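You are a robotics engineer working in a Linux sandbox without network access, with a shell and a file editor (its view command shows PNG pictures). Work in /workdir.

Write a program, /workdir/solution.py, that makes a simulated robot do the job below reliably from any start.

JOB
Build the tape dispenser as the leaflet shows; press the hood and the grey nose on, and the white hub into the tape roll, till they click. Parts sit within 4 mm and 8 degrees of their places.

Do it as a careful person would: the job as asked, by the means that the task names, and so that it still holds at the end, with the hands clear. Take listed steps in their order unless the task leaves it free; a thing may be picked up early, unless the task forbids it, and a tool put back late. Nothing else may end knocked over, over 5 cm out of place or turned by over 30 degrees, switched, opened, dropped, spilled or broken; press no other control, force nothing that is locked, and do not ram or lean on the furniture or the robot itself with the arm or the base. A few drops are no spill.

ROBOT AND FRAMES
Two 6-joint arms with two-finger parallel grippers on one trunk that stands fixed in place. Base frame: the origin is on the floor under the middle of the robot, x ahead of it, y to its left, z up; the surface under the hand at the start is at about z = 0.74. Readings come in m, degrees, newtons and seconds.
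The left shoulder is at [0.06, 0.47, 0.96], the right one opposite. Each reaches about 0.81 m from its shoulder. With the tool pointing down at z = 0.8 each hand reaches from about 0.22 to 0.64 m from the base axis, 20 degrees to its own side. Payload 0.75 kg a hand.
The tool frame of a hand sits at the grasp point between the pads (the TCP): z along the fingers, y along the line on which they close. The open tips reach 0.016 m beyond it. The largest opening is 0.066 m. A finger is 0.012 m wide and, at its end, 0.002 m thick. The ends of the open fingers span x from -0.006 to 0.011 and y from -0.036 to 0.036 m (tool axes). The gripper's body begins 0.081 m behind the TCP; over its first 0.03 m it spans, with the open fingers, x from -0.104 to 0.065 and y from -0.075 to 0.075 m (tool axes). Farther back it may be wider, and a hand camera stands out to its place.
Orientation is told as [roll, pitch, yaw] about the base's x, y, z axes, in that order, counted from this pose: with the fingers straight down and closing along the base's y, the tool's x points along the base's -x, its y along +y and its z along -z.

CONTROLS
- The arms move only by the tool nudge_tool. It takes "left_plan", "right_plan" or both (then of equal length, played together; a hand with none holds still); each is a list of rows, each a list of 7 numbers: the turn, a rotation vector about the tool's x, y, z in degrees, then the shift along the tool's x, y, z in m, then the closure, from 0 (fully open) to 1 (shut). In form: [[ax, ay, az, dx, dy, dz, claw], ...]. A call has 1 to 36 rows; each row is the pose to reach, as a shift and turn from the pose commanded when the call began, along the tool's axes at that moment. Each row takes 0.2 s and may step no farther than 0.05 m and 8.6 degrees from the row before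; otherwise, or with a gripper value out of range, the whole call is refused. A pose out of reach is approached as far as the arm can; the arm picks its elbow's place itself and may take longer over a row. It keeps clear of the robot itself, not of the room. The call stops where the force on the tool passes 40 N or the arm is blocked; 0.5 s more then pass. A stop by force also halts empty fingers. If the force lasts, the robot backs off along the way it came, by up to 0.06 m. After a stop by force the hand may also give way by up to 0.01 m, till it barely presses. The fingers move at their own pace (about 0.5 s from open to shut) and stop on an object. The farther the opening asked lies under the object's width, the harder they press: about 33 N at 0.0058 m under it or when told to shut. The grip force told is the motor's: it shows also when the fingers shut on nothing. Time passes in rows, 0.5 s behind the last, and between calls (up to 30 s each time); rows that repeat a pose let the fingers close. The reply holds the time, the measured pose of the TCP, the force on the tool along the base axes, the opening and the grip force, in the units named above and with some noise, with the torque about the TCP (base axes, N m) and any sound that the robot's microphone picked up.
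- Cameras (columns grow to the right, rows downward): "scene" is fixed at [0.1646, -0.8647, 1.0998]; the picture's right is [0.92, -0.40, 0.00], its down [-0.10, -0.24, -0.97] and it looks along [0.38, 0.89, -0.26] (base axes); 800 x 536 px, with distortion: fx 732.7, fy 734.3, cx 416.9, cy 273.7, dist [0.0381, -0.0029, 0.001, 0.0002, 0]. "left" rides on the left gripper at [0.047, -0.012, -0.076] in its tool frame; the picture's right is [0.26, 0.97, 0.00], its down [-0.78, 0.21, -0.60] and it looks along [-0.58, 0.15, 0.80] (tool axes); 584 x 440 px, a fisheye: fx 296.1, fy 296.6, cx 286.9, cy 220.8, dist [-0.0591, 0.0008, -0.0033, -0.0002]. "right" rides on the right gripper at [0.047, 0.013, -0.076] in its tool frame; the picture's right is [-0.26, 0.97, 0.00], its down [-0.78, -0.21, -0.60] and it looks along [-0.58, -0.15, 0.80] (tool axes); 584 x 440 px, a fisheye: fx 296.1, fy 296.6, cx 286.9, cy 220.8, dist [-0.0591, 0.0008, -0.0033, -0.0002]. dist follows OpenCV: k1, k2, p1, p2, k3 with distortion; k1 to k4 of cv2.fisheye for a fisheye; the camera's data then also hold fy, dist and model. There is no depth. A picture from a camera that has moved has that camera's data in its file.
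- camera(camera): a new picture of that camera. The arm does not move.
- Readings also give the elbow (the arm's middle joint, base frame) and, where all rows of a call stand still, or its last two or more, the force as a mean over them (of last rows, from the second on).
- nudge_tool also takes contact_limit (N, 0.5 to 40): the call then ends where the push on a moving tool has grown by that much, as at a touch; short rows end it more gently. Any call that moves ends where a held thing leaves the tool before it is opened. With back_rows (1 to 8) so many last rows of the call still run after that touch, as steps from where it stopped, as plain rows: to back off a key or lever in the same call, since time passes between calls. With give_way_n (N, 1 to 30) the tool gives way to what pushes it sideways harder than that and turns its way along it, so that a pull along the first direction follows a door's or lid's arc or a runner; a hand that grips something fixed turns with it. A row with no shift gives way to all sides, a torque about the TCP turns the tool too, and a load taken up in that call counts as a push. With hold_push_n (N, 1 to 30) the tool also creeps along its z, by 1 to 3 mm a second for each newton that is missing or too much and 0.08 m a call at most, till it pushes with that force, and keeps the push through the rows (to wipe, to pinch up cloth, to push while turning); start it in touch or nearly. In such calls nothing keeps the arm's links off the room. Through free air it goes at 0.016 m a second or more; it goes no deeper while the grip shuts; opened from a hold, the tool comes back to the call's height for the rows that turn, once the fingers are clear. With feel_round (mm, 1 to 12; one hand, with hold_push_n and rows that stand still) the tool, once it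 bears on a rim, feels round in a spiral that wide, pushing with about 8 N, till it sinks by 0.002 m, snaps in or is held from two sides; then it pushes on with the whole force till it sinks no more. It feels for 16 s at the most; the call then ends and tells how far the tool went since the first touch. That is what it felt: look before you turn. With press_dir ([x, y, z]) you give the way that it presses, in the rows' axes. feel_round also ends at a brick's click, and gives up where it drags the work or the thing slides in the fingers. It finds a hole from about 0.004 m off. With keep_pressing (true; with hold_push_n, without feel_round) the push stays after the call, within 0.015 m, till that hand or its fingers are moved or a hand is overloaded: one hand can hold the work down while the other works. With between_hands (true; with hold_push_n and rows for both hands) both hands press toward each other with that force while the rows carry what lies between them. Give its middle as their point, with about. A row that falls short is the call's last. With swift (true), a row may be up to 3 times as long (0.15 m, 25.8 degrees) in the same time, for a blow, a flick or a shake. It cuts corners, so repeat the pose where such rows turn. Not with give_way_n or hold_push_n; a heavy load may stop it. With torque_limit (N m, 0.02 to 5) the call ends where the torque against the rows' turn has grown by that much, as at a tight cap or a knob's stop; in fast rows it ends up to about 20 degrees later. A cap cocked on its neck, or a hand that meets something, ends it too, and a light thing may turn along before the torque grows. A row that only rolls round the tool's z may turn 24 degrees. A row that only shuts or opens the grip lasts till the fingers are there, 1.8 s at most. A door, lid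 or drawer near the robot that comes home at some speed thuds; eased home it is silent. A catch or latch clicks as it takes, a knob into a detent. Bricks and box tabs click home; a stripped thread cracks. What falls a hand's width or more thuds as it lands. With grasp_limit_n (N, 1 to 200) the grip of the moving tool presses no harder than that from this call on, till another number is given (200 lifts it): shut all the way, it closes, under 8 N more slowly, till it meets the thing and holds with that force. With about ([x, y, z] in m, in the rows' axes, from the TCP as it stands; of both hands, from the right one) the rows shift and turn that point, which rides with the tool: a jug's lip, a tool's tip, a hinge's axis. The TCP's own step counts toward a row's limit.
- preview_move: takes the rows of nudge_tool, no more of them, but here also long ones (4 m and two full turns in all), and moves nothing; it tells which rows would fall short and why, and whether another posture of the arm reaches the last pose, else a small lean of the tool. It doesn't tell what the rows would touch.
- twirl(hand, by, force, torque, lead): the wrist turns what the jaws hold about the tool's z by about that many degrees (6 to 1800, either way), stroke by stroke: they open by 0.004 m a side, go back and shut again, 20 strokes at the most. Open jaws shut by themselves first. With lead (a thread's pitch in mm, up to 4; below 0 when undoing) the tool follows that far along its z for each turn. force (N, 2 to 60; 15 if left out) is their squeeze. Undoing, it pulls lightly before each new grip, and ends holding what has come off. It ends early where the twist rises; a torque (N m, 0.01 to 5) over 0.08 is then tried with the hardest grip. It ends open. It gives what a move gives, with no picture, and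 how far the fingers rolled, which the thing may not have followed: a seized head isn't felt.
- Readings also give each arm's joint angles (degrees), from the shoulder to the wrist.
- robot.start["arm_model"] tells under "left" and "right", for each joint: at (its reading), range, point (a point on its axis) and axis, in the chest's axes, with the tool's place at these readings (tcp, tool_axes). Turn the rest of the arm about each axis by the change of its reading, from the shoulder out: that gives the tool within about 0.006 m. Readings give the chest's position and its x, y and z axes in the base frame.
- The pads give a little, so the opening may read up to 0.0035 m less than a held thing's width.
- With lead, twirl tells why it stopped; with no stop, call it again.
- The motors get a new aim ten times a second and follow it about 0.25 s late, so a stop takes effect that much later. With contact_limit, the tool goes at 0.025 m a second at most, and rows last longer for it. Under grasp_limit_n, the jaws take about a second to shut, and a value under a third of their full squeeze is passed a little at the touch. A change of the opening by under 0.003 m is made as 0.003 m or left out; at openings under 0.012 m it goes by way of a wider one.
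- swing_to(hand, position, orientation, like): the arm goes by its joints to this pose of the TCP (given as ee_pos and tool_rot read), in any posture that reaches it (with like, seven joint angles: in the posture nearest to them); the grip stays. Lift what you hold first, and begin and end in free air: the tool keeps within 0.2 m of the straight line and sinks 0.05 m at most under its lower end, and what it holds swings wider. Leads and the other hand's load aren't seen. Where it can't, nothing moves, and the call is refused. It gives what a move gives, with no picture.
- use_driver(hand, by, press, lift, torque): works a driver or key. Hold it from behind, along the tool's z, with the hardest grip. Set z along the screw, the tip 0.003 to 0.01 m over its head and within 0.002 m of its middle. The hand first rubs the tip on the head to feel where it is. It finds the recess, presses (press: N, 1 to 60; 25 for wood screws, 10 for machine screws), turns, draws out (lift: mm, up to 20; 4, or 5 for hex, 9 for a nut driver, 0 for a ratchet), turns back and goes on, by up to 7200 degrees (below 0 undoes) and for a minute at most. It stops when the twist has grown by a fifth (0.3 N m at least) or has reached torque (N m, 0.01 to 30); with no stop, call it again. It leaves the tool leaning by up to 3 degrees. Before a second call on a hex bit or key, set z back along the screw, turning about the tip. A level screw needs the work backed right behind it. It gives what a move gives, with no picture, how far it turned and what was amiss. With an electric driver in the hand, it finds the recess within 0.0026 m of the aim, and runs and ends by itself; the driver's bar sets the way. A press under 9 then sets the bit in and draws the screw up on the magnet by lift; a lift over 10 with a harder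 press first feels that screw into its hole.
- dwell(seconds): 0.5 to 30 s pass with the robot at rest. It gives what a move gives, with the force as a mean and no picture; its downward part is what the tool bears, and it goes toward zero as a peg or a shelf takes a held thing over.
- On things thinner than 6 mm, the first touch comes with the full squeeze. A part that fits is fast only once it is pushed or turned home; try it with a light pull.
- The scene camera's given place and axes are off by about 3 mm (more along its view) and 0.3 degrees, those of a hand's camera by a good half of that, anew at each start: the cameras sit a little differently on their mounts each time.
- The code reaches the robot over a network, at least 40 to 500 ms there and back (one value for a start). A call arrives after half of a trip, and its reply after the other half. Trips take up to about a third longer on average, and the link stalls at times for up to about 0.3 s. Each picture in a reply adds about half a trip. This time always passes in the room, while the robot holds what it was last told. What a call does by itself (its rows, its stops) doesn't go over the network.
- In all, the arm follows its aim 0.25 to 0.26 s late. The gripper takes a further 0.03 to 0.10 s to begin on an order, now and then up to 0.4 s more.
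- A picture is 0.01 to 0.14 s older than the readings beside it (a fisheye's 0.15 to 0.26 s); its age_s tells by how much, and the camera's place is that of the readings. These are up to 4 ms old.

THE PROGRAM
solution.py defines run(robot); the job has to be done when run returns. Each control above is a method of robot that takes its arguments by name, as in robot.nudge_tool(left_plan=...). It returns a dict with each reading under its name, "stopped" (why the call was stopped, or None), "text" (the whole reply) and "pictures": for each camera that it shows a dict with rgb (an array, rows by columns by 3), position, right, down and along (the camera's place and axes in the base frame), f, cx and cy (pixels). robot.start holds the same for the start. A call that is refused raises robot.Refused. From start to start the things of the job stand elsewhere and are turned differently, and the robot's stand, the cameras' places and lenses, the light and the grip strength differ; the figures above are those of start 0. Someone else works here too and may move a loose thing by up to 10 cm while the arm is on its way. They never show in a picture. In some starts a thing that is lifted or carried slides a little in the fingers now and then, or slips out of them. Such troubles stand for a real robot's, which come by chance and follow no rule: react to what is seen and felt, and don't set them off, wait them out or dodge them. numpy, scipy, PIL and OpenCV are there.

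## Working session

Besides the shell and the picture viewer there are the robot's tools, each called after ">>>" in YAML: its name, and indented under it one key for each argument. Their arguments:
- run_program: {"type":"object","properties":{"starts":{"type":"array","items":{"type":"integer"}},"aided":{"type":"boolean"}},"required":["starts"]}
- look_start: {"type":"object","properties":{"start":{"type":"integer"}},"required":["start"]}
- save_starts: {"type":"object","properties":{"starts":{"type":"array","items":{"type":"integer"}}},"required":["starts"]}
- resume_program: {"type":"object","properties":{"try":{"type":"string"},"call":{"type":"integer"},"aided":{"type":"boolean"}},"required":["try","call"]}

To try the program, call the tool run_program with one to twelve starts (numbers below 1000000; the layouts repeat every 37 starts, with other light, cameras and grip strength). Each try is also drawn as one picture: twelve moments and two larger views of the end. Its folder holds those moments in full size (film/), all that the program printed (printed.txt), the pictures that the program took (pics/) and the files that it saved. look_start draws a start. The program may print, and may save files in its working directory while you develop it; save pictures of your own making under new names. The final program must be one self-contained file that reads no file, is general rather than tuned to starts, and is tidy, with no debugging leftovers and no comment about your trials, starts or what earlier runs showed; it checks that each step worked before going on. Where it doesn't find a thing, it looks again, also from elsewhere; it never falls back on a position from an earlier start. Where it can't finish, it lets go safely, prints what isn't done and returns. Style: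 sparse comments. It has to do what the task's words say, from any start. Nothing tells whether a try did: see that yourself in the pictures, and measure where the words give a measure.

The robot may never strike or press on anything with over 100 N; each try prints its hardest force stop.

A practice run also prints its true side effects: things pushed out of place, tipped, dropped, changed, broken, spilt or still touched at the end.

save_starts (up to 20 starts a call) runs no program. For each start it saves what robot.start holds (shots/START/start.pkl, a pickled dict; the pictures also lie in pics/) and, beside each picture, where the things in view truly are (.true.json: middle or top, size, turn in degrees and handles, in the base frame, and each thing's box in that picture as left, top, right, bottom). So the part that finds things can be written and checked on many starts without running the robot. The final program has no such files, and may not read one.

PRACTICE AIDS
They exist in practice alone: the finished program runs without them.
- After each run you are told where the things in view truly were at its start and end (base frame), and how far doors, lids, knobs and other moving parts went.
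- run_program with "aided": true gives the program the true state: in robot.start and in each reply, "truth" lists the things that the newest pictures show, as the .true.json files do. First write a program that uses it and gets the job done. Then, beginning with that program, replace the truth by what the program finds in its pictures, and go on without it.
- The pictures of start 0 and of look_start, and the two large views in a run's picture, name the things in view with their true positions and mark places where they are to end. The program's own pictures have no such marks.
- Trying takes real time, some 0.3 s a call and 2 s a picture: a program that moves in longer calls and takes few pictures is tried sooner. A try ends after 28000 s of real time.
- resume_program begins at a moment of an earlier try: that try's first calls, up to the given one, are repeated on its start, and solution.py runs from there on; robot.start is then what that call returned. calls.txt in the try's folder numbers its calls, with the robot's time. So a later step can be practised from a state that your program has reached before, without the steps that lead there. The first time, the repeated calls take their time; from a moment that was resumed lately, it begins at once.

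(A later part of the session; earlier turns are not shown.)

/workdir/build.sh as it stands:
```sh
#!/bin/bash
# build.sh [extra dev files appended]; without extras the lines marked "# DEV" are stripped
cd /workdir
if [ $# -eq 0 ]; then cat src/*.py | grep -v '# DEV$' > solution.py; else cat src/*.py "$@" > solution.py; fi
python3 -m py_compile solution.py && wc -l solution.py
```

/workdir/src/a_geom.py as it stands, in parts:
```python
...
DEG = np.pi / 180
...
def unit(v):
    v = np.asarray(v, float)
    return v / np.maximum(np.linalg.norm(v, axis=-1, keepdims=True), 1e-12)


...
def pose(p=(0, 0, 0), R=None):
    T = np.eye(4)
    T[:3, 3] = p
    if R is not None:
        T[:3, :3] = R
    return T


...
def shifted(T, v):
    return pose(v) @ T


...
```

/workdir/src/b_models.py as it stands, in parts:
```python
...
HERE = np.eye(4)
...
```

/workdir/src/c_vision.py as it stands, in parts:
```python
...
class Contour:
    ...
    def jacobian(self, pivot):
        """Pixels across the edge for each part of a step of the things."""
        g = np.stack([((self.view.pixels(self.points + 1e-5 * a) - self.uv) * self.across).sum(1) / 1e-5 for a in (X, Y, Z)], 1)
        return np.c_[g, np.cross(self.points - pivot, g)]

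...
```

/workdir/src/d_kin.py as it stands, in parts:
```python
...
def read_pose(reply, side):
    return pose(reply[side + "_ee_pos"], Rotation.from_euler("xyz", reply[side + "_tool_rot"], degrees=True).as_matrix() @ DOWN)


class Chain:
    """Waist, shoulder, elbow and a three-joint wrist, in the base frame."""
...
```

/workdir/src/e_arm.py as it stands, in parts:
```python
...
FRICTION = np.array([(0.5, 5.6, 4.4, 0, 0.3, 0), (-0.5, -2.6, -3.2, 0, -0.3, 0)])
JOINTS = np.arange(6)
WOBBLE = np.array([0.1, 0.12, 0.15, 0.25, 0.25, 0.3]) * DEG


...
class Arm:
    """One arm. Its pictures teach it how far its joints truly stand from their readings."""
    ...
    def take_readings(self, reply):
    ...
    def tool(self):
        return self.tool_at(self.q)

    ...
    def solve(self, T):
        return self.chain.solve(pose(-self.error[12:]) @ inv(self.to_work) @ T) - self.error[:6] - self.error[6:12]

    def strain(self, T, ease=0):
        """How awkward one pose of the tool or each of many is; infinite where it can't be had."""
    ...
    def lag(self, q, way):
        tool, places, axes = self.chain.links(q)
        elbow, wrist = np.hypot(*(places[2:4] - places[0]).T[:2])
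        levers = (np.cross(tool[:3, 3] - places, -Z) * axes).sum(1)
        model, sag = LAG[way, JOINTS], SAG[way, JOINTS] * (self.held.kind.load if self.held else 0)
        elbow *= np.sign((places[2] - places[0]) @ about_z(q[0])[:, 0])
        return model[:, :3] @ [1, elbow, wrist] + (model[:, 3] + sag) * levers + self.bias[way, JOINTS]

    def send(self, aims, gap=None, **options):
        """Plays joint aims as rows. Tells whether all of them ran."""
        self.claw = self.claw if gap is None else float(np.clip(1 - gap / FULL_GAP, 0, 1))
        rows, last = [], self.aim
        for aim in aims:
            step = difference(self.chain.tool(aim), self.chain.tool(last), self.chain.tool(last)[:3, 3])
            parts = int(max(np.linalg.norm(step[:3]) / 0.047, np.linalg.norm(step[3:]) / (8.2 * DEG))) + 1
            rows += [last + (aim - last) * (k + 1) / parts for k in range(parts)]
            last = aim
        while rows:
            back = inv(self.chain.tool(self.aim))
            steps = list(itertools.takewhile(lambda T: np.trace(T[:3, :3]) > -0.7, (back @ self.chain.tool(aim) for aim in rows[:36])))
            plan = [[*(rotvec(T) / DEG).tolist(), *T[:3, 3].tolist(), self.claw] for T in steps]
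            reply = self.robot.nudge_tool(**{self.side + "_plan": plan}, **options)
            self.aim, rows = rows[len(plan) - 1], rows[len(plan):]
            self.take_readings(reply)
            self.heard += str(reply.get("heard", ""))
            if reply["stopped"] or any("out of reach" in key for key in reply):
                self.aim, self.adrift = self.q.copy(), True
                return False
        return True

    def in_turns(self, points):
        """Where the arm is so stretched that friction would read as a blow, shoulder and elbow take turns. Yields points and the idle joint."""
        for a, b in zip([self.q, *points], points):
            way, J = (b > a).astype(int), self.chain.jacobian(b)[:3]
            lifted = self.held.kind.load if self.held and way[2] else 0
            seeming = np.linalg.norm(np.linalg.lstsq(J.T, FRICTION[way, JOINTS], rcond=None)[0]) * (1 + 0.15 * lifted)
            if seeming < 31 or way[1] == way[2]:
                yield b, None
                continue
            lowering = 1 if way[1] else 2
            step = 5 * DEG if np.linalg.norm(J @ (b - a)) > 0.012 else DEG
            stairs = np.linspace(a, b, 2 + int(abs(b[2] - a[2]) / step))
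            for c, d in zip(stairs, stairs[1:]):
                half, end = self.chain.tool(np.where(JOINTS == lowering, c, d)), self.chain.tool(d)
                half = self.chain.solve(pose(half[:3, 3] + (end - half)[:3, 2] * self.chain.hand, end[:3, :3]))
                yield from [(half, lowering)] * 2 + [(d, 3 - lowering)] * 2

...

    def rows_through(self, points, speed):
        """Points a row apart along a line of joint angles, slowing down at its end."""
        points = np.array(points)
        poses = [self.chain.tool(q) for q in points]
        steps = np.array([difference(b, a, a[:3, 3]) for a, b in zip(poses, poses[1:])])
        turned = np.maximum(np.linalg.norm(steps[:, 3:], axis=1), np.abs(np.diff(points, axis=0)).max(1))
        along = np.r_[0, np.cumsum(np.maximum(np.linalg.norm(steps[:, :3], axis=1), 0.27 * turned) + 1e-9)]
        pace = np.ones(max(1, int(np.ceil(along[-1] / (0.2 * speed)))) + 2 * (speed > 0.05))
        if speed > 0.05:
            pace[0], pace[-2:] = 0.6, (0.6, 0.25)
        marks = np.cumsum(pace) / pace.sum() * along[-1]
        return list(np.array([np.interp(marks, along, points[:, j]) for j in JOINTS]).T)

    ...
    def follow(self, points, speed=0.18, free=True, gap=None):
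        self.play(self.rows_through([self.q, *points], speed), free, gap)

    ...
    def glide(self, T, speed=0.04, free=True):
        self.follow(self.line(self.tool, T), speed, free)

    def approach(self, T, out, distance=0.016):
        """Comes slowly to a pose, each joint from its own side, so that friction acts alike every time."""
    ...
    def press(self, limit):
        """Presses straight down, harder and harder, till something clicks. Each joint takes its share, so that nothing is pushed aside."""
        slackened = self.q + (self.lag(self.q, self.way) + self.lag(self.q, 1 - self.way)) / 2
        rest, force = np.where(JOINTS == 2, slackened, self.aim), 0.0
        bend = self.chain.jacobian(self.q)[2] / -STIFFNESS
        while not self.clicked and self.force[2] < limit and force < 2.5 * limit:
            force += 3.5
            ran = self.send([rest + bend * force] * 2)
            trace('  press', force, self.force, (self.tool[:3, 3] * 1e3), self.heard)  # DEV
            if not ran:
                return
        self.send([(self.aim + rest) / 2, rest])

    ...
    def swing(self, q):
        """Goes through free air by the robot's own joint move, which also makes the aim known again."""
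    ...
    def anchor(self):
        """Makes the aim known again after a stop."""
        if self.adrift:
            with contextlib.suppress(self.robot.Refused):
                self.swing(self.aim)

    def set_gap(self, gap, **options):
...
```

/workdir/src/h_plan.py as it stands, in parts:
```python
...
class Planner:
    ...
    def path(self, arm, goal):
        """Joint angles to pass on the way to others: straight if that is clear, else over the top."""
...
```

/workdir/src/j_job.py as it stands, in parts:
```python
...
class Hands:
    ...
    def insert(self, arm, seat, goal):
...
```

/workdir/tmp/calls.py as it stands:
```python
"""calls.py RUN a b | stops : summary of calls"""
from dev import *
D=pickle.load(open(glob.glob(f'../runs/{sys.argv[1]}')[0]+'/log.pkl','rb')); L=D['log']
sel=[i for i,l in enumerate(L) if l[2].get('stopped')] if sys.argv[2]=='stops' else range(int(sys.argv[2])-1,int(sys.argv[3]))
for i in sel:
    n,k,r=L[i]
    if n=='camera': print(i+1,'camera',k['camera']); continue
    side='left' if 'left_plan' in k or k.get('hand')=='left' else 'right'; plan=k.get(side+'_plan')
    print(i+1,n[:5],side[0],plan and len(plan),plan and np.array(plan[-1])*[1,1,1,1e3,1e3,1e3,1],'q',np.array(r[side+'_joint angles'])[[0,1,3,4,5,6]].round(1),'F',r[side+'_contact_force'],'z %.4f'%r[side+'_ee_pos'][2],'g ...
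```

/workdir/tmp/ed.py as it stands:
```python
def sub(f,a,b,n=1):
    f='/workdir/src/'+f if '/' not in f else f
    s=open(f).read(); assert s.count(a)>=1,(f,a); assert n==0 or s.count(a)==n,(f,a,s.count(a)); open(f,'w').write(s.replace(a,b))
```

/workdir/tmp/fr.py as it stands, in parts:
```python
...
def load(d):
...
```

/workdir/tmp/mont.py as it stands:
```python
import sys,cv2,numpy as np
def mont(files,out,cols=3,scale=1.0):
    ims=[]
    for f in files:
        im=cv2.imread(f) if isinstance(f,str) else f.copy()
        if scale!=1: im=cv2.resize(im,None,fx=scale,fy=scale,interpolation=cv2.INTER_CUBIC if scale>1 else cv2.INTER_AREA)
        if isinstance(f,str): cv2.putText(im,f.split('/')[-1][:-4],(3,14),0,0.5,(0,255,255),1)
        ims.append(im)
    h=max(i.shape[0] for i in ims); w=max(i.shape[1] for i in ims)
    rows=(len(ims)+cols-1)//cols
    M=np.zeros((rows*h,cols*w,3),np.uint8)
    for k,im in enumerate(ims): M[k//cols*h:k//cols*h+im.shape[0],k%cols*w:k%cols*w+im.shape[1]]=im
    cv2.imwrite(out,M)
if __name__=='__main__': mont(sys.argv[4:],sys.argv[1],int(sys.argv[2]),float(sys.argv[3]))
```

```bash
cd /workdir/tmp && python3 calls.py 015_start16 33 52 100; sed -n 1,60p ../runs/015_start16/trace.txt | cut -c1-170
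```

```text
33 nudge r 14 [ 0.25 -0.83 -0.34  6.07  0.54 24.8   0.42] q [ 32.2  61.6  53.9  39.8  16.2 -32.5] F [-19.0, -8.5, 7.4] z 0.7997 gap 0.0381  
34 nudge r 17 [ 0.1   0.39 -0.49 11.16 -1.39 14.79  0.42] q [ 32.6  65.4  48.7  36.1  17.1 -29.3] F [-1.9, -2.0, 4.2] z 0.7876 gap 0.0381  
35 camera right
36 nudge r 3 [0. 0. 0. 0. 0. 0. 1.] q [ 32.6  65.4  48.7  36.1  17.1 -29.1] F [-12.8, -7.3, 7.3] z 0.7871 gap 0.0235  
37 camera right
38 nudge r 17 [  0.14  -1.92  -0.17 -45.42   8.46 -28.42   1.  ] q [ 32.6  64.7  48.7  31.1  19.1 -24. ] F [0.0, -1.6, 0.2] z 0.7890 gap 0.0235  stopped in row 13 (right hand): the force on the tool passed its limit at 40 N (the readings are fro
39 nudge r 3 [0. 0. 0. 0. 0. 0. 1.] q [ 32.6  64.7  48.7  31.1  19.1 -24. ] F [-1.6, -1.1, 0.3] z 0.7889 gap 0.0235  
40 nudge r 17 [ -0.13  -2.67  -0.5  -45.93   9.36 -30.23   1.  ] q [ 32.6  64.7  48.1  29.6  19.5 -22.5] F [-0.8, -0.6, -0.3] z 0.7927 gap 0.0235  stopped in row 6 (right hand): the force on the tool passed its limit at 40 N (the readings are from
41 swing r None None q [ 32.6  64.9  48.1  29.4  19.6 -22.3] F [3.3, 2.9, 5.6] z 0.7886 gap 0.0235  
42 nudge r 9 [  -1.37  -13.64   -2.3  -147.21   31.44  -98.68    1.  ] q [ 32.6  64.5  48.7  29.5  19.6 -22.4] F [3.1, 2.8, -0.4] z 0.7890 gap 0.0235  stopped in row 4 (right hand): the force on the tool passed its limit at 40 N (the readings are from
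43 nudge r 3 [0. 0. 0. 0. 0. 0. 1.] q [ 32.6  64.5  48.7  29.7  19.6 -22.5] F [4.6, 3.4, -0.4] z 0.7888 gap 0.0235  
44 nudge r 17 [ -0.28  -2.67  -0.52 -45.43   9.73 -30.61   1.  ] q [ 32.6  64.3  49.   29.2  19.5 -22.4] F [-3.4, -1.9, -0.3] z 0.7894 gap 0.0235  stopped in row 6 (right hand): the force on the tool passed its limit at 40 N (the readings are from
45 swing r None None q [ 32.5  64.4  49.   29.2  19.5 -22.2] F [0.0, -0.9, 7.1] z 0.7889 gap 0.0235  
46 nudge r 9 [  -1.33  -13.85   -2.29 -148.34   30.89 -100.88    1.  ] q [ 32.6  64.1  49.2  29.3  19.8 -22.8] F [8.8, 3.9, -1.6] z 0.7903 gap 0.0235  stopped in row 5 (right hand): the force on the tool passed its limit at 40 N (the readings are from
47 nudge r 3 [0. 0. 0. 0. 0. 0. 1.] q [ 32.6  64.1  49.3  29.3  19.8 -22.8] F [8.0, 3.9, -2.0] z 0.7898 gap 0.0235  
48 nudge r 17 [ -0.13  -2.67  -0.5  -45.     8.82 -30.73   1.  ] q [ 32.6  64.   49.3  28.7  19.9 -21.8] F [0.8, 0.6, -0.3] z 0.7899 gap 0.0235  stopped in row 5 (right hand): the force on the tool passed its limit at 40 N (the readings are from
49 swing r None None q [ 32.6  64.   49.3  28.8  19.9 -21.7] F [-1.3, -1.8, 6.4] z 0.7895 gap 0.0235  
50 nudge r 9 [  -1.33  -13.94   -2.33 -147.97   31.36 -102.74    1.  ] q [ 32.6  63.8  49.3  28.6  20.5 -22. ] F [0.9, 0.1, -0.8] z 0.7919 gap 0.0235  stopped in row 5 (right hand): the force on the tool passed its limit at 40 N (the readings are from
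51 nudge r 3 [0. 0. 0. 0. 0. 0. 1.] q [ 32.6  63.8  49.3  28.7  20.5 -22.2] F [0.6, 1.0, -0.5] z 0.7916 gap 0.0235  
52 nudge r 17 [ -0.13  -2.67  -0.49 -44.91   8.92 -31.09   1.  ] q [ 32.6  63.5  49.2  27.1  21.2 -20. ] F [1.0, 0.3, 0.0] z 0.7942 gap 0.0235  stopped in row 8 (right hand): the force on the tool passed its limit at 40 N (the readings are from
#4/p1 survey right 0.255 0.624 1
#6/p2 survey right 0.166 0.429 1
#8/p3 survey right 0.092 0.294 1
#10/p4 survey right 0.077 0.226 1
#13/p5 survey right 0.058 0.172 1
#15/p6 survey right 0.04 0.14 1
#17/p7 survey right 0.036 0.109 1
#21/p8 survey right 0.029 0.093 1
#21/p8 hood candidates [(np.float64(0.94), 0.63, array([-153., -267.,   21.])), (np.float64(0.21), 0.12, array([134.,  91.,  17.])), (np.float64(-0.1), 0.16, array([ 196.
#21/p8 weight candidates [(np.float64(1.46), 0.8, array([134.,  92.,   3.])), (np.float64(1.3), 0.81, array([115., -65.,  14.])), (np.float64(0.35), 0.24, array([-148.,  
#21/p8 weight candidates [(np.float64(1.3), 0.81, array([115., -65.,  14.])), (np.float64(0.35), 0.24, array([-148.,  -35.,   18.])), (np.float64(0.04), 0.11, array([-93.
#21/p8 nose candidates [(np.float64(1.32), 0.56, array([-149.,  -28.,    8.])), (np.float64(0.77), 0.81, array([-133.,   48.,   12.])), (np.float64(0.28), 0.27, array([10
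#27/p10  inspect weight 2 (np.float64(1.48), 0.83, 346, array([ 0.02,  0.15, -0.13, -0.02, -0.28,  0.03]))
#27/p10 weight route 11.4 0 [('right', 24, False, 'board', 65), ('right', 24, False, 'seat', 40)]
#32/p11   confirm 0.89 102 [ 0.48  0.15 -0.1  -0.26 -0.43 -0.19] loc 0.77
#35/p12   at grasp [-0.98  1.36  1.08  0.17 -0.   -0.74]
#37/p13   grip 0.75 87  [-1.01 -0.07  0.44  0.2   0.25  0.07] loc 0.83 gap 0.0235
Trying again, as the right arm was stopped on its way.
#38/p13 TROUBLE the right arm was stopped on its way
#40/p13 weight route 5.1 1 [('right', 24, False, 'seat', 65)]
Trying again, as the right arm was stopped on its way.
#42/p13 TROUBLE the right arm was stopped on its way
#44/p13 weight route 5.2 1 [('right', 24, False, 'seat', 65)]
Trying again, as the right arm was stopped on its way.
#46/p13 TROUBLE the right arm was stopped on its way
#48/p13 weight route 5.2 1 [('right', 24, False, 'seat', 65)]
Trying again, as the right arm was stopped on its way.
#50/p13 TROUBLE the right arm was stopped on its way
#52/p13 weight route 5.2 1 [('right', 24, False, 'seat', 65)]
Trying again, as the right arm was stopped on its way.
#54/p13 TROUBLE the right arm was stopped on its way
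#56/p13 weight route 5.2 1 [('right', 24, False, 'seat', 65)]
Trying again, as the right arm was stopped on its way.
#58/p13 TROUBLE the right arm was stopped on its way
#60/p13 weight route 5.2 1 [('right', 24, False, 'seat', 65)]
Trying again, as the right arm was stopped on its way.
#62/p13 TROUBLE the right arm was stopped on its way
#64/p13 weight route 5.2 1 [('right', 24, False, 'seat', 65)]
Trying again, as the right arm was stopped on its way.
#66/p13 TROUBLE the right arm was stopped on its way
#68/p13 weight route 5.2 1 [('right', 24, False, 'seat', 65)]
Trying again, as the right arm was stopped on its way.
#70/p13 TROUBLE the right arm was stopped on its way
#72/p13 weight route 5.2 1 [('right', 24, False, 'seat', 65)]
Trying again, as the right arm was stopped on its way.
#74/p13 TROUBLE the right arm was stopped on its way
#76/p13 weight route 5.2 1 [('right', 24, False, 'seat', 65)]
Trying again, as the right arm was stopped on its way.
#78/p13 TROUBLE the right arm was stopped on its way
#80/p13 weight route 5.2 1 [('right', 24, False, 'seat', 65)]
Trying again, as the right arm was stopped on its way.
#82/p13 TROUBLE the right arm was stopped on its way
#84/p13 weight route 5.2 1 [('right', 24, False, 'seat', 65)]
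Trying again, as the right arm was stopped on its way.
#86/p13 TROUBLE the right arm was stopped on its way
#88/p13 weight route 5.2 1 [('right', 24, False, 'seat', 65)]
Trying again, as the right arm was stopped on its way.
#90/p13 TROUBLE the right arm was stopped on its way
#92/p13 weight route 5.2 1 [('right', 24, False, 'seat', 65)]
#100/p14   grip 0.8 50  [-0.64  0.17  0.08  0.02  0.01 -0.05] loc 0.66 gap 0.0235
```

```bash
cd /workdir && cp -r src versions/v3 && cd tmp && for r in 0 1 13 16 23 26 28; do echo == $r; python3 calls.py 015_start$r stops 0 18 | sed -e 's/\[[^]]*\] q/q/' -e 's/F \[[^]]*\]//' | cut -c1-130 | awk 'NR<=7 || NR%6==0'; done; cat dev.py | head -60
```

```text
== 0
38 nudge r 17 q [ 44.1  66.4  45.9 -54.   28.7  64.4]  z 0.7929 gap 0.0236  stopped in row 8 (
40 nudge r 17 q [ 44.1  66.   45.5 -52.2  29.4  62.2]  z 0.7979 gap 0.0236  stopped in row 8 (
42 nudge r 6 q [ 44.1  66.2  45.5 -51.7  29.9  62. ]  z 0.7945 gap 0.0236  stopped in row 6 (
44 nudge r 17 q [ 44.1  65.8  45.4 -50.4  30.5  60.3]  z 0.7983 gap 0.0236  stopped in row 8 (
46 nudge r 6 q [ 44.1  65.9  45.9 -50.3  30.6  60.5]  z 0.7926 gap 0.0236  stopped in row 5 (
48 nudge r 17 q [ 44.1  65.   45.6 -47.5  31.6  56.7]  z 0.8018 gap 0.0236  stopped in row 12 
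50 nudge r 6 q [ 44.1  65.1  45.7 -47.   32.   56.4]  z 0.7978 gap 0.0236  stopped in row 6 (
60 nudge r 17 q [ 44.2  63.7  44.8 -41.1  36.2  49.4]  z 0.8091 gap 0.0236  stopped in row 13 
72 nudge r 11 q [ 44.2  62.8  44.7 -38.5  38.5  46.1]  z 0.8145 gap 0.0236  stopped in row 8 (
== 1
35 nudge l 14 q [  47.1   66.9   38.8  -29.    53.3 -114.4]  z 0.7749 gap 0.0394  stopped in row 4 (
37 nudge l 17 q [  47.1   66.8   38.6  -28.8   53.5 -114.5]  z 0.7770 gap 0.0394  stopped in row 3 (
39 nudge l 9 q [  47.1   66.7   39.1  -28.5   53.5 -114.5]  z 0.7737 gap 0.0394  stopped in row 5 (
41 nudge l 17 q [  47.1   65.9   40.6  -28.4   52.9 -114.3]  z 0.7743 gap 0.0394  stopped in row 3 (
43 nudge l 8 q [  47.1   65.7   39.8  -27.9   53.5 -114.5]  z 0.7802 gap 0.0394  stopped in row 4 (
45 nudge l 11 q [  47.1   65.6   39.4  -27.6   53.9 -114.9]  z 0.7839 gap 0.0394  stopped in row 4 (
47 nudge l 8 q [  47.1   65.8   40.4  -27.3   53.9 -114.8]  z 0.7742 gap 0.0394  stopped in row 4 (
57 nudge l 11 q [  47.    64.    42.   -25.1   55.2 -116.6]  z 0.7806 gap 0.0394  stopped in row 3 (
== 13
38 nudge r 17 q [  44.4   63.9   43.4  -11.2   33.5 -164.9]  z 0.7963 gap 0.0395  stopped in row 12 
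41 nudge r 6 q [  44.4   63.5   43.8  -11.    33.9 -164.7]  z 0.7970 gap 0.0395  stopped in row 5 (
237 nudge l 3 q [ 36.   55.8  51.4  30.2  56.  116.1]  z 0.8202 gap 0.0053  stopped in row 3 (
== 16
38 nudge r 17 q [ 32.6  64.7  48.7  31.1  19.1 -24. ]  z 0.7890 gap 0.0235  stopped in row 13 
40 nudge r 17 q [ 32.6  64.7  48.1  29.6  19.5 -22.5]  z 0.7927 gap 0.0235  stopped in row 6 (
42 nudge r 9 q [ 32.6  64.5  48.7  29.5  19.6 -22.4]  z 0.7890 gap 0.0235  stopped in row 4 (
44 nudge r 17 q [ 32.6  64.3  49.   29.2  19.5 -22.4]  z 0.7894 gap 0.0235  stopped in row 6 (
46 nudge r 9 q [ 32.6  64.1  49.2  29.3  19.8 -22.8]  z 0.7903 gap 0.0235  stopped in row 5 (
48 nudge r 17 q [ 32.6  64.   49.3  28.7  19.9 -21.8]  z 0.7899 gap 0.0235  stopped in row 5 (
50 nudge r 9 q [ 32.6  63.8  49.3  28.6  20.5 -22. ]  z 0.7919 gap 0.0235  stopped in row 5 (
60 nudge r 17 q [ 32.6  61.9  50.1  25.   22.7 -18.5]  z 0.8032 gap 0.0235  stopped in row 10 
72 nudge r 14 q [ 32.5  61.2  51.1  25.   24.1 -19.6]  z 0.8012 gap 0.0235  stopped in row 4 (
84 nudge r 11 q [ 32.6  59.4  52.9  22.1  25.3 -17.4]  z 0.8053 gap 0.0235  stopped in row 8 (
130 nudge l 17 q [ 31.4  59.   57.4 -17.9  21.1  21.3]  z 0.7858 gap 0.0395  stopped in row 5 (
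142 nudge l 17 q [ 31.4  56.6  59.1 -15.7  23.5  19.4]  z 0.7968 gap 0.0395  stopped in row 8 (
== 23
37 nudge r 18 q [ 27.2  67.   45.5  58.   37.2 -78.8]  z 0.7879 gap 0.0237  stopped in row 10 
39 nudge r 17 q [ 27.2  66.9  45.3  57.2  37.7 -77.6]  z 0.7889 gap 0.0237  stopped in row 5 (
41 nudge r 9 q [ 27.2  66.4  45.8  56.7  37.8 -77.9]  z 0.7897 gap 0.0237  stopped in row 5 (
43 nudge r 17 q [ 27.2  66.2  46.1  55.8  38.4 -76.7]  z 0.7893 gap 0.0237  stopped in row 10 
45 nudge r 9 q [ 27.2  65.8  46.4  55.   38.6 -76.7]  z 0.7904 gap 0.0237  stopped in row 6 (
47 nudge r 17 q [ 27.2  65.6  46.5  54.7  38.7 -75.7]  z 0.7911 gap 0.0237  stopped in row 4 (
49 nudge r 9 q [ 27.2  65.5  46.7  54.   38.7 -75.8]  z 0.7905 gap 0.0237  stopped in row 5 (
59 nudge r 17 q [ 27.2  64.1  47.4  52.5  40.7 -72.7]  z 0.7987 gap 0.0237  stopped in row 8 (
72 nudge r 9 q [ 27.2  60.5  49.2  48.7  42.2 -70.2]  z 0.8215 gap 0.0237  stopped in row 7 (
== 26
42 nudge l 14 q [ 44.6  64.1  45.3 -43.4  42.7  68.7]  z 0.7963 gap 0.0238  stopped in row 14 
44 nudge l 14 q [ 44.6  64.   44.9 -43.2  43.   68.1]  z 0.7991 gap 0.0238  stopped in row 4 (
46 nudge l 6 q [ 44.6  63.8  45.5 -42.4  43.1  67.8]  z 0.7962 gap 0.0238  stopped in row 6 (
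48 nudge l 14 q [ 44.6  63.7  45.2 -42.5  43.7  67.3]  z 0.7993 gap 0.0238  stopped in row 5 (
50 nudge l 6 q [ 44.6  63.8  45.2 -41.6  44.1  67.1]  z 0.7964 gap 0.0238  stopped in row 6 (
52 nudge l 11 q [ 44.6  63.8  45.2 -41.6  44.3  66.6]  z 0.7963 gap 0.0238  stopped in row 3 (
54 nudge l 6 q [ 44.7  63.4  45.9 -41.3  44.2  67.1]  z 0.7967 gap 0.0238  stopped in row 4 (
64 nudge l 11 q [ 44.7  62.7  44.5 -39.8  47.5  64.8]  z 0.8085 gap 0.0238  stopped in row 9 (
76 nudge l 8 q [ 44.8  62.3  44.7 -37.3  49.6  62.5]  z 0.8053 gap 0.0238  stopped in row 8 (
88 nudge l 5 q [ 44.9  61.2  44.8 -34.9  53.6  59. ]  z 0.8107 gap 0.0238  stopped in row 5 (
376 nudge l 3 q [34.5 54.  60.5 44.3 44.9 99.9]  z 0.8134 gap 0.0054  stopped in row 3 (
== 28
39 nudge l 14 q [ 33.4  61.7  50.2  30.5  43.7 -59.3]  z 0.7735 gap 0.0355  stopped in row 9 (
41 nudge l 17 q [ 33.4  61.5  50.5  30.2  43.8 -58.9]  z 0.7739 gap 0.0355  stopped in row 3 (
43 nudge l 6 q [ 33.4  59.5  51.   29.8  43.9 -59. ]  z 0.7929 gap 0.0355  stopped in row 5 (
106 nudge r 5 q [ 34.9  43.6  69.8  16.6  46.2 138.3]  z 0.8351 gap 0.0  stopped in row 1 (
import sys,json,glob,pickle,os,types,time
os.environ["OMP_NUM_THREADS"]=os.environ["OPENBLAS_NUM_THREADS"]="1"
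import numpy as np,cv2; cv2.setNumThreads(1)
sys.path.insert(0,'/workdir/tmp')
from mont import mont
for f in sorted(glob.glob('/workdir/src/*.py')):
    exec(compile(open(f).read(),f,'exec'),globals())
MOVES=[]
def trace(*a): print(*a)
np.set_printoptions(precision=2,suppress=True,linewidth=170)
def loadpic(f):
    c=json.load(open(f[:-4]+'.json')); c['rgb']=cv2.imread(f)[...,::-1]; return c
def show(view,things,others=(),scale=2,step=3,crop=None,gamma=0.8,sup=True):
    im=(255*(view.rgb[...,::-1]/255.)**gamma).astype(np.uint8)
    im=cv2.resize(im,None,fx=scale,fy=scale,interpolation=cv2.INTER_CUBIC)
    c=Contour(view,things,others,step)
    if c.count:
        off,mer=c.find(3); s=(mer*np.exp(-0.5*off**2/(c.noise[:,None]**2+0.09))).max(1)
        for p,k in zip(c.uv,s):
            q=((p+0.5)*scale-0.5)*16
            cv2.circle(im,(int(q[0]),int(q[1])),14 if scale>1.5 else 8,(0,255,0) if k>0.3 else (0,0,255),-1,cv2.LINE_AA,4)
        if crop=='auto':
            lo=c.uv.min(0);hi=c.uv.max(0);m=(lo+hi)/2;h=max(hi-lo)/2+12; crop=(m[0]-h,m[1]-h,m[0]+h,m[1]+h)
    if crop is not None and not isinstance(crop,str):
        x0,y0,x1,y1=[max(0,int(v*scale)) for v in crop]; im=im[y0:y1,x0:x1]
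    return np.ascontiguousarray(im)
def fmt(s): return np.r_[np.asarray(s)[:3]*1e3,np.degrees(np.asarray(s)[3:])]
def plot(series,w=420,h=260,title=''):
    im=np.full((h,w,3),255,np.uint8)
    xs=np.concatenate([s[0] for s in series]); ys=np.concatenate([s[1] for s in series])
    x0,x1,y0,y1=xs.min(),xs.max(),ys.min(),ys.max()
    f=lambda x,y:(int(20+(x-x0)/(x1-x0+1e-9)*(w-30)),int(h-15-(y-y0)/(y1-y0+1e-9)*(h-40)))
    if y0<0<y1: cv2.line(im,f(x0,0),f(x1,0),(200,200,200))
    for s,col in zip(series,[(255,0,0),(0,0,255),(0,150,0),(200,0,200),(0,150,200),(0,0,0)]*3):
        P=[f(*p) for p in zip(s[0],s[1])]
        for p in P: cv2.circle(im,p,2,col,-1)
        if len(s)>2: cv2.polylines(im,[np.array(P)],False,col)
    cv2.putText(im,f'{title} x[{x0:.2f},{x1:.2f}] y[{y0:.2f},{y1:.2f}]',(3,14),0,0.45,(0,0,0)); return im
class EndOfLog(BaseException): pass
class Replay:
    class Refused(Exception): pass
    def __init__(self,run,stop=None):
        self.dir=glob.glob(f'/workdir/runs/{run}')[0]; D=self.D=pickle.load(open(self.dir+'/log.pkl','rb')); self.start=D['start']; self.log=D['log']; self.n=0; self.stop=stop
        self.files={c:sorted(glob.glob(f'{self.dir}/pics/*_{c}.png'),key=lambda f:int(f.split('/')[-1].split('_')[0])) for c in('scene','left','right')}; self.fill(self.start,0)
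    def fill(self,r,n):
        for c,p in r.get('pictures',{}).items(): p['rgb']=cv2.imread(self.files[c].pop(0))[...,::-1]
    def __getattr__(self,name):
        def call(**kw):
            if self.n>=len(self.log) or self.n==self.stop: raise EndOfLog
            nm,k,r=self.log[self.n]; self.n+=1
            if nm!=name: print('replay diverged at',self.n,nm,name); raise EndOfLog
            r=dict(r,pictures={c:dict(p) for c,p in r.get('pictures',{}).items()}); self.fill(r,self.n); return r
        return call
```

```bash
cd /workdir && python3 - <<'E'
import sys; sys.path.insert(0,'tmp')
from ed import sub
import re
s=open('src/e_arm.py').read()
a=s.index('    def in_turns(self, points):'); b=s.index('    def rows_through(')
new='''    def lowering_joint(self, a, b):
        """Of shoulder and elbow the one that lowers the hand, if they pull against each other so hard that their friction would read as a blow."""
        way = (b > a).astype(int)
        still = np.abs(b - a) < 0.1 * DEG
        way[1:3] = np.where(still[1:3], 1 - way[2:0:-1], way[1:3])
        lifted = self.held.kind.load if self.held and way[2] else 0
        seeming = np.linalg.norm(np.linalg.lstsq(self.chain.jacobian(b)[:3].T, FRICTION[way, JOINTS], rcond=None)[0]) * (1 + 0.15 * lifted)
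        return None if seeming < CFG['seem'] or way[1] == way[2] or still[1:3].all() else 1 if way[1] else 2

    def in_turns(self, points):
        """Where need be, shoulder and elbow take turns, first the one that lifts. Yields points and the idle joint with the way it leans."""
        for lowering, group in itertools.groupby(zip([self.q, *points], points), lambda step: self.lowering_joint(*step)):
            steps = list(group)
            if not lowering:
                yield from ((b, None, None) for _, b in steps)
                continue
            a, b = steps[0][0], steps[-1][1]
            brisk = np.linalg.norm(self.chain.jacobian(b)[:3] @ (b - a)) > 0.007 * len(steps)
            stairs = np.linspace(a, b, 2 + int(abs(b[2] - a[2]) / ((CFG['stair'] if brisk else 1.5) * DEG)))
            for c, d in zip(stairs, stairs[1:]):
                half, end = self.chain.tool(np.where(JOINTS == lowering, c, d)), self.chain.tool(d)
                half = self.chain.solve(pose(half[:3, 3] + (end - half)[:3, 2] * self.chain.hand, end[:3, :3]))
                for start, stop, idle, way in ((c, half, lowering, 0), (half, d, 3 - lowering, 1)):
                    count = 2 + int((np.abs(stop - start) / CFG['pace']).max())
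                    if abs(stop - start)[3 - idle] > 0.1 * DEG:
                        yield from ((start + (stop - start) * (1 - np.cos(np.pi * k / count)) / 2, idle, way) for k in range(count + 1))

    def aims_along(self, points):
        """Aims that take the joints through the points in spite of their friction, and each joint's last run."""
        aims, aim, anchor, run = [], self.aim, self.q.copy(), np.zeros(6)
        for q, idle, way in self.in_turns(points):
            onward = (q > anchor) == self.way
            moving = (np.abs(q - anchor) > 0.06 * DEG) | (onward & (run > 0))
            run = np.where(moving, run * onward + np.abs(q - anchor), run)
            self.way = np.where(moving, q > anchor, self.way).astype(int)
            aim, anchor = np.where(moving, q + self.lag(q, self.way), aim), np.where(moving, q, anchor)
            if idle:
                this, other = self.lag(q, np.full(6, way)), self.lag(q, np.full(6, 1 - way))
                aim[1:3] = (q + this + (other - this) * (JOINTS == idle) * (0, CFG['e1'], CFG['e2'], 0, 0, 0))[1:3]
            aims.append(aim)
        return aims, run

'''
s=s[:a]+new+s[b:]
s=s.replace("JOINTS = np.arange(6)\n","JOINTS = np.arange(6)\nCFG = dict(seem=31, stair=8, pace=np.array([3, 1, 1.5, 6, 6, 6]) * DEG, e1=0, e2=0.2)\n")
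s=s.replace("                self.swing(self.aim)\n","                self.swing(self.q + self.mid_lag())\n")
s=s.replace("""    def send(self, aims""","""    def mid_lag(self):
        \"\"\"The lag at which friction holds the joints without strain.\"\"\"
        return (self.lag(self.q, self.way) + self.lag(self.q, 1 - self.way)) / 2

    def send(self, aims""")
s=s.replace("""        slackened = self.q + (self.lag(self.q, self.way) + self.lag(self.q, 1 - self.way)) / 2
        rest, force = np.where(JOINTS == 2, slackened, self.aim), 0.0""","""        rest, force = np.where(JOINTS == 2, self.q + self.mid_lag(), self.aim), 0.0""")
open('src/e_arm.py','w').write(s)
E
cat > tmp/mk_lift.py <<'E'
import pickle,sys,numpy as np
run,call=sys.argv[1],int(sys.argv[2])
D=pickle.load(open(f'/workdir/runs/{run}/log.pkl','rb')); st=D['start']; n,k,r=D['log'][call-1]
side='left' if 'left_plan' in k else 'right'
m=min((m for m in D['moves'] if m['side']==side and not m['held']),key=lambda m:np.abs(np.degrees(m['q'])*np.array([1,1,1,0,0,0])*np.sign([1,1,1,1,1,1])-np.abs(np.array(r[side+'_joint angles'])[[0,1,3,4,5,6]])*np.array([0,1,1,0,0,0]))[1:3].sum())
print(side,np.degrees(m['q']),r[side+'_joint angles'])
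open('/workdir/tmp/p_lift_data.py','w').write(f"L_SIDE={side!r}\nL_MODEL={st['arm_model'][side]!r}\nL_CHEST={st['chest position']!r}\nL_AIM={m['aim'].tolist()!r}\nL_WAY={m['way'].tolist()!r}\nL_BIAS={m['bias'].tolist()!r}\n")
E
cat > tmp/p_lift.py <<'E'
import types
def run(robot):
    arm=Arm.__new__(Arm); arm.robot,arm.side,arm.to_work=robot,L_SIDE,HERE
    arm.chain=Chain(L_MODEL,L_CHEST); arm.q=arm.chain.solve(read_pose(robot.start,L_SIDE))
    arm.way,arm.bias,arm.claw=np.array(L_WAY),np.array(L_BIAS),1.0
    arm.error=np.zeros(15); arm.doubt=np.eye(15)*1e-6; arm.take_readings(robot.start); arm.aim,arm.adrift=np.array(L_AIM),False
    arm.held=types.SimpleNamespace(kind=types.SimpleNamespace(load=2.6),name='weight'); arm.heard=''
    plain=robot.nudge_tool; last={}
    class R:
        Refused=robot.Refused; swing_to=staticmethod(robot.swing_to)
        @staticmethod
        def nudge_tool(**k):
            r=plain(**k); last['s']=r['stopped']; last['n']=len(k[L_SIDE+'_plan']); return r
    arm.robot=R
    T0=arm.tool; q0=arm.q.copy()
    def do(name,f):
        for n in range(4):
            try: f(); break
            except Trouble as t:
                print(' ',name,'STOP',str(last['s'])[11:18],'of',last['n'],np.degrees(arm.q[1:3]).round(1)); arm.anchor()
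        else: return
        print(' ',name,'ok',np.degrees(arm.q[1:3]).round(1),'F %.0f'%np.linalg.norm(arm.force),'gap',arm.gap)
    low=shifted(T0,Z*0.035)
    for i,cfg in enumerate(L_CFGS):
        CFG.update(cfg); print(cfg)
        do('lift',lambda:arm.glide(shifted(T0,Z*(0.035 if i==0 else 0.07)),0.05))
        q=arm.q.copy()
        do('raise',lambda:arm.follow([q+np.array([0,-5,0,0,0,0])*DEG],0.12))
        q=arm.solve(shifted(T0,Z*0.13-unit((T0[:3,3]-arm.shoulder)*(1,1,0))*0.12))
        do('fold',lambda:arm.follow([q],0.12))
        do('out',lambda:arm.follow([arm.solve(shifted(T0,Z*0.08))],0.12))
        do('down',lambda:arm.approach(low,Z))
L_CFGS=[{},dict(pace=np.array([3,2,3,6,6,6])*DEG)]
E
python3 tmp/mk_lift.py 015_start1 33; python3 tmp/calls.py 2>/dev/null; cd tmp; python3 calls.py 015_start1 31 35; cd ..; ./build.sh tmp/rec.py <(echo "MOVES=[]") tmp/p_lift_data.py tmp/p_lift.py
```

```text
left [-47.07201987  67.0713144   38.86184034  29.40907828  52.90091919
 113.79561542] [47.1, 67.1, 0.0, 38.8, -29.5, 52.9, -113.7]
31 nudge l 4 [ 0.08 -0.35 -0.25 -4.93 -2.25 15.18  0.18] q [  47.1   67.1   38.9  -29.4   52.9 -113.8] F [-17.8, 18.9, 4.8] z 0.7732 gap 0.054  
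32 camera left
33 nudge l 3 [0. 0. 0. 0. 0. 0. 1.] q [  47.1   67.1   38.8  -29.5   52.9 -113.7] F [-13.0, 15.0, 4.5] z 0.7732 gap 0.0394  
34 camera left
35 nudge l 14 [ -2.74   1.79  -0.86  43.32  11.4  -60.29   1.  ] q [  47.1   66.9   38.8  -29.    53.3 -114.4] F [0.0, 0.4, -0.9] z 0.7749 gap 0.0394  stopped in row 4 (left hand): the force on the tool passed i
2220 solution.py
```

>>> resume_program:
  try: "015_start1"
  call: 33

```text
start 1: the program ran to its end; ended at 117 s after 12 calls; force stops 0; side effects: none; picture: runs/016_start1/film.png
truly, at the start (base frame, m): side plate middle [0.486, 0.3, 0.792], turned -90.0 degrees; iron weight middle [0.576, 0.018, 0.767], turned -178.0 degrees; side plate middle [0.534, 0.3, 0.792], turned -90.0 degrees; iron weight middle [0.618, -0.136, 0.763], turned 75.0 degrees; guide roller middle [0.38, 0.014, 0.76], turned -90.0 degrees; tape hub middle [0.385, 0.15, 0.778], turned -90.0 degrees; weight hood middle [0.429, -0.184, 0.77], turned 60.0 degrees; grey tape nose middle [0.506, -0.276, 0.748], turned 10.0 degrees; new tape roll middle [0.385, 0.29, 0.779], turned -90.0 degrees; dispenser base middle [0.5, 0.08, 0.76], turned -90.0 degrees; dispenser work board middle [0.46, 0.08, 0.758], turned -90.0 degrees
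truly, at the end (base frame, m): side plate middle [0.486, 0.3, 0.792], turned -90.0 degrees; iron weight middle [0.504, 0.063, 0.791], turned 156.0 degrees; side plate middle [0.534, 0.3, 0.792], turned -90.0 degrees; iron weight middle [0.619, -0.136, 0.763], turned 75.0 degrees; guide roller middle [0.38, 0.014, 0.76], turned -90.0 degrees; tape hub middle [0.385, 0.15, 0.778], turned -90.0 degrees; weight hood middle [0.429, -0.184, 0.77], turned 60.0 degrees; grey tape nose middle [0.506, -0.276, 0.748], turned 10.0 degrees; new tape roll middle [0.385, 0.29, 0.779], turned -90.0 degrees; dispenser base middle [0.5, 0.08, 0.76], turned -90.0 degrees; dispenser work board middle [0.46, 0.08, 0.758], turned -90.0 degrees; tape dispenser leaflet middle [0.78, 0.14, 0.873], turned -76.0 degrees; bright steel tab middle [0.625, -0.381, 0.764], turned -90.0 degrees; black plastic sleeve middle [0.675, -0.399, 0.761], turned -90.0 degrees
{}
  lift ok [63.9 37.2] F 10 gap 0.0394
  raise ok [58.5 37.6] F 34 gap 0.0394
  fold STOP row 12  of 12 [28.5 85.1]
  fold ok [28.7 86.1] F 4 gap 0.0
  out ok [60.2 36.1] F 31 gap 0.0
  down ok [63.3 40.1] F 7 gap 0.0
{'pace': array([0.05, 0.03, 0.05, 0.1 , 0.1 , 0.1 ])}
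  lift ok [60.5 36.2] F 7 gap 0.0
  raise ok [55.2 35.5] F 35 gap 0.0
  fold ok [28.5 85.6] F 20 gap 0.0
  out ok [61.3 35.7] F 31 gap 0.0
  down ok [64.2 37.8] F 9 gap 0.0
```

```bash
cd /workdir/tmp && cat > seem3.py <<'E'
from dev import *
from fr import load
for d in sorted(glob.glob('../runs/01[45]*')):
    D=pickle.load(open(d+'/log.pkl','rb')); st=D['start']; ch={s:Chain(st['arm_model'][s],st['chest position']) for s in('left','right')}
    def seem(c,q,w): 
        way=np.array([0,w,1-w,0,0,0]); return np.linalg.norm(np.linalg.lstsq(c.jacobian(q)[:3].T,FRICTION[way,JOINTS],rcond=None)[0])
    best={}
    for m in D['moves']:
        if not m['free'] and m['held']:
            c=ch[m['side']]; v=(round(seem(c,m['q'],1)),round(seem(c,m['q'],0)),round(np.degrees(m['q'][2])))
            best[m['held']]=max(best.get(m['held'],(0,)),v)
    R=[m for m in load(d) if m['way'][1]!=m['way'][2] and min(m['run'][1:3])>0.5*DEG]
    out=[]
    for w in(1,0):
      for side in ('left','right'):
        r=[np.linalg.norm(m['F'])/seem(m['c'],m['q'],w) for m in R if m['way'][1]==w and m['side']==side and m['held']!='weight' and 20<seem(m['c'],m['q'],w)<31]
        out.append(np.percentile(r,[50,100]) if r else None)
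    print(d[-11:],best,'\n    ratio lower L,R / lift L,R',*out)
E
python3 seem3.py
```

```text
/014_start0 {'weight': (22, 24, 85), 'hood': (16, 18, 52), 'nose': (17, 20, 73), 'roller': (18, 21, 68), 'side plate': (21, 22, 51)} 
    ratio lower L,R / lift L,R [1.08 1.1 ] [0.88 1.11] [0.94 1.  ] [0.92 1.23]
014_start10 {'weight': (17, 20, 70), 'hood': (16, 19, 69), 'nose': (18, 20, 97), 'roller': (16, 18, 67), 'side plate': (18, 21, 68), 'hub': (16, 21, 111), 'hub with the roll': (19, 22, 74)} 
    ratio lower L,R / lift L,R [1.06 1.06] None [0.64 0.8 ] [0.91 1.37]
014_start16 {'weight': (23, 23, 73)} 
    ratio lower L,R / lift L,R [0.97 1.03] [1.06 1.26] [0.84 0.88] [1.14 1.15]
014_start23 {'weight': (21, 21, 49)} 
    ratio lower L,R / lift L,R [1.07 1.22] [0.94 1.  ] [0.72 0.94] [0.55 0.55]
/015_start0 {'weight': (22, 24, 85), 'hood': (16, 18, 52), 'nose': (17, 20, 72), 'roller': (17, 19, 58), 'side plate': (21, 22, 51), 'hub': (17, 21, 94), 'hub with the roll': (17, 19, 58)} 
    ratio lower L,R / lift L,R [1.11 1.11] [0.87 1.12] [0.9  0.92] [0.72 1.22]
/015_start1 {'weight': (21, 23, 73), 'hood': (17, 19, 37), 'nose': (21, 24, 70), 'roller': (19, 21, 70), 'side plate': (17, 18, 67)} 
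    ratio lower L,R / lift L,R [1.01 1.01] [1.03 1.09] [0.9  1.46] [1.01 1.33]
015_start13 {'weight': (19, 22, 78), 'hood': (17, 20, 64), 'nose': (19, 22, 85), 'roller': (17, 19, 61), 'side plate': (18, 21, 66), 'hub': (16, 20, 101), 'hub with the roll': (20, 23, 68)} 
    ratio lower L,R / lift L,R [1.13 1.17] [0.88 1.04] [0.8  1.07] [0.79 0.85]
015_start16 {'weight': (23, 23, 73), 'hood': (18, 21, 47), 'nose': (19, 21, 58), 'roller': (20, 22, 50), 'side plate': (19, 20, 66), 'hub': (15, 19, 98), 'hub with the roll': (19, 20, 37)} 
    ratio lower L,R / lift L,R [0.86 1.  ] [1.08 1.21] [0.79 0.86] [0.99 1.1 ]
015_start23 {'weight': (21, 21, 50), 'hood': (19, 20, 49), 'nose': (20, 21, 50), 'roller': (20, 23, 62), 'side plate': (17, 19, 69), 'hub': (16, 20, 104), 'hub with the roll': (17, 19, 70)} 
    ratio lower L,R / lift L,R [1.1  1.25] [0.95 0.97] [0.81 1.14] [0.77 0.97]
015_start26 {'weight': (19, 21, 63), 'hood': (18, 20, 56), 'nose': (17, 19, 64), 'roller': (18, 20, 54), 'side plate': (20, 21, 58), 'hub': (17, 21, 101), 'hub with the roll': (19, 20, 52)} 
    ratio lower L,R / lift L,R [1.2  1.55] [0.99 1.08] [0.86 1.28] [0.87 1.11]
015_start28 {'weight': (20, 23, 79), 'hood': (15, 17, 64), 'nose': (19, 23, 107), 'roller': (15, 18, 72), 'side plate': (19, 21, 67), 'hub': (16, 20, 102), 'hub with the roll': (16, 19, 69)} 
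    ratio lower L,R / lift L,R [1.17 1.33] [0.79 0.79] [0.9  1.32] [0.69 1.18]
/015_start6 {'weight': (18, 20, 61), 'hood': (16, 18, 41), 'nose': (17, 18, 75), 'roller': (20, 23, 61), 'side plate': (17, 19, 61), 'hub': (16, 21, 108), 'hub with the roll': (21, 23, 60)} 
    ratio lower L,R / lift L,R [1.07 1.07] [0.97 1.05] [0.76 1.2 ] [0.54 1.01]
```

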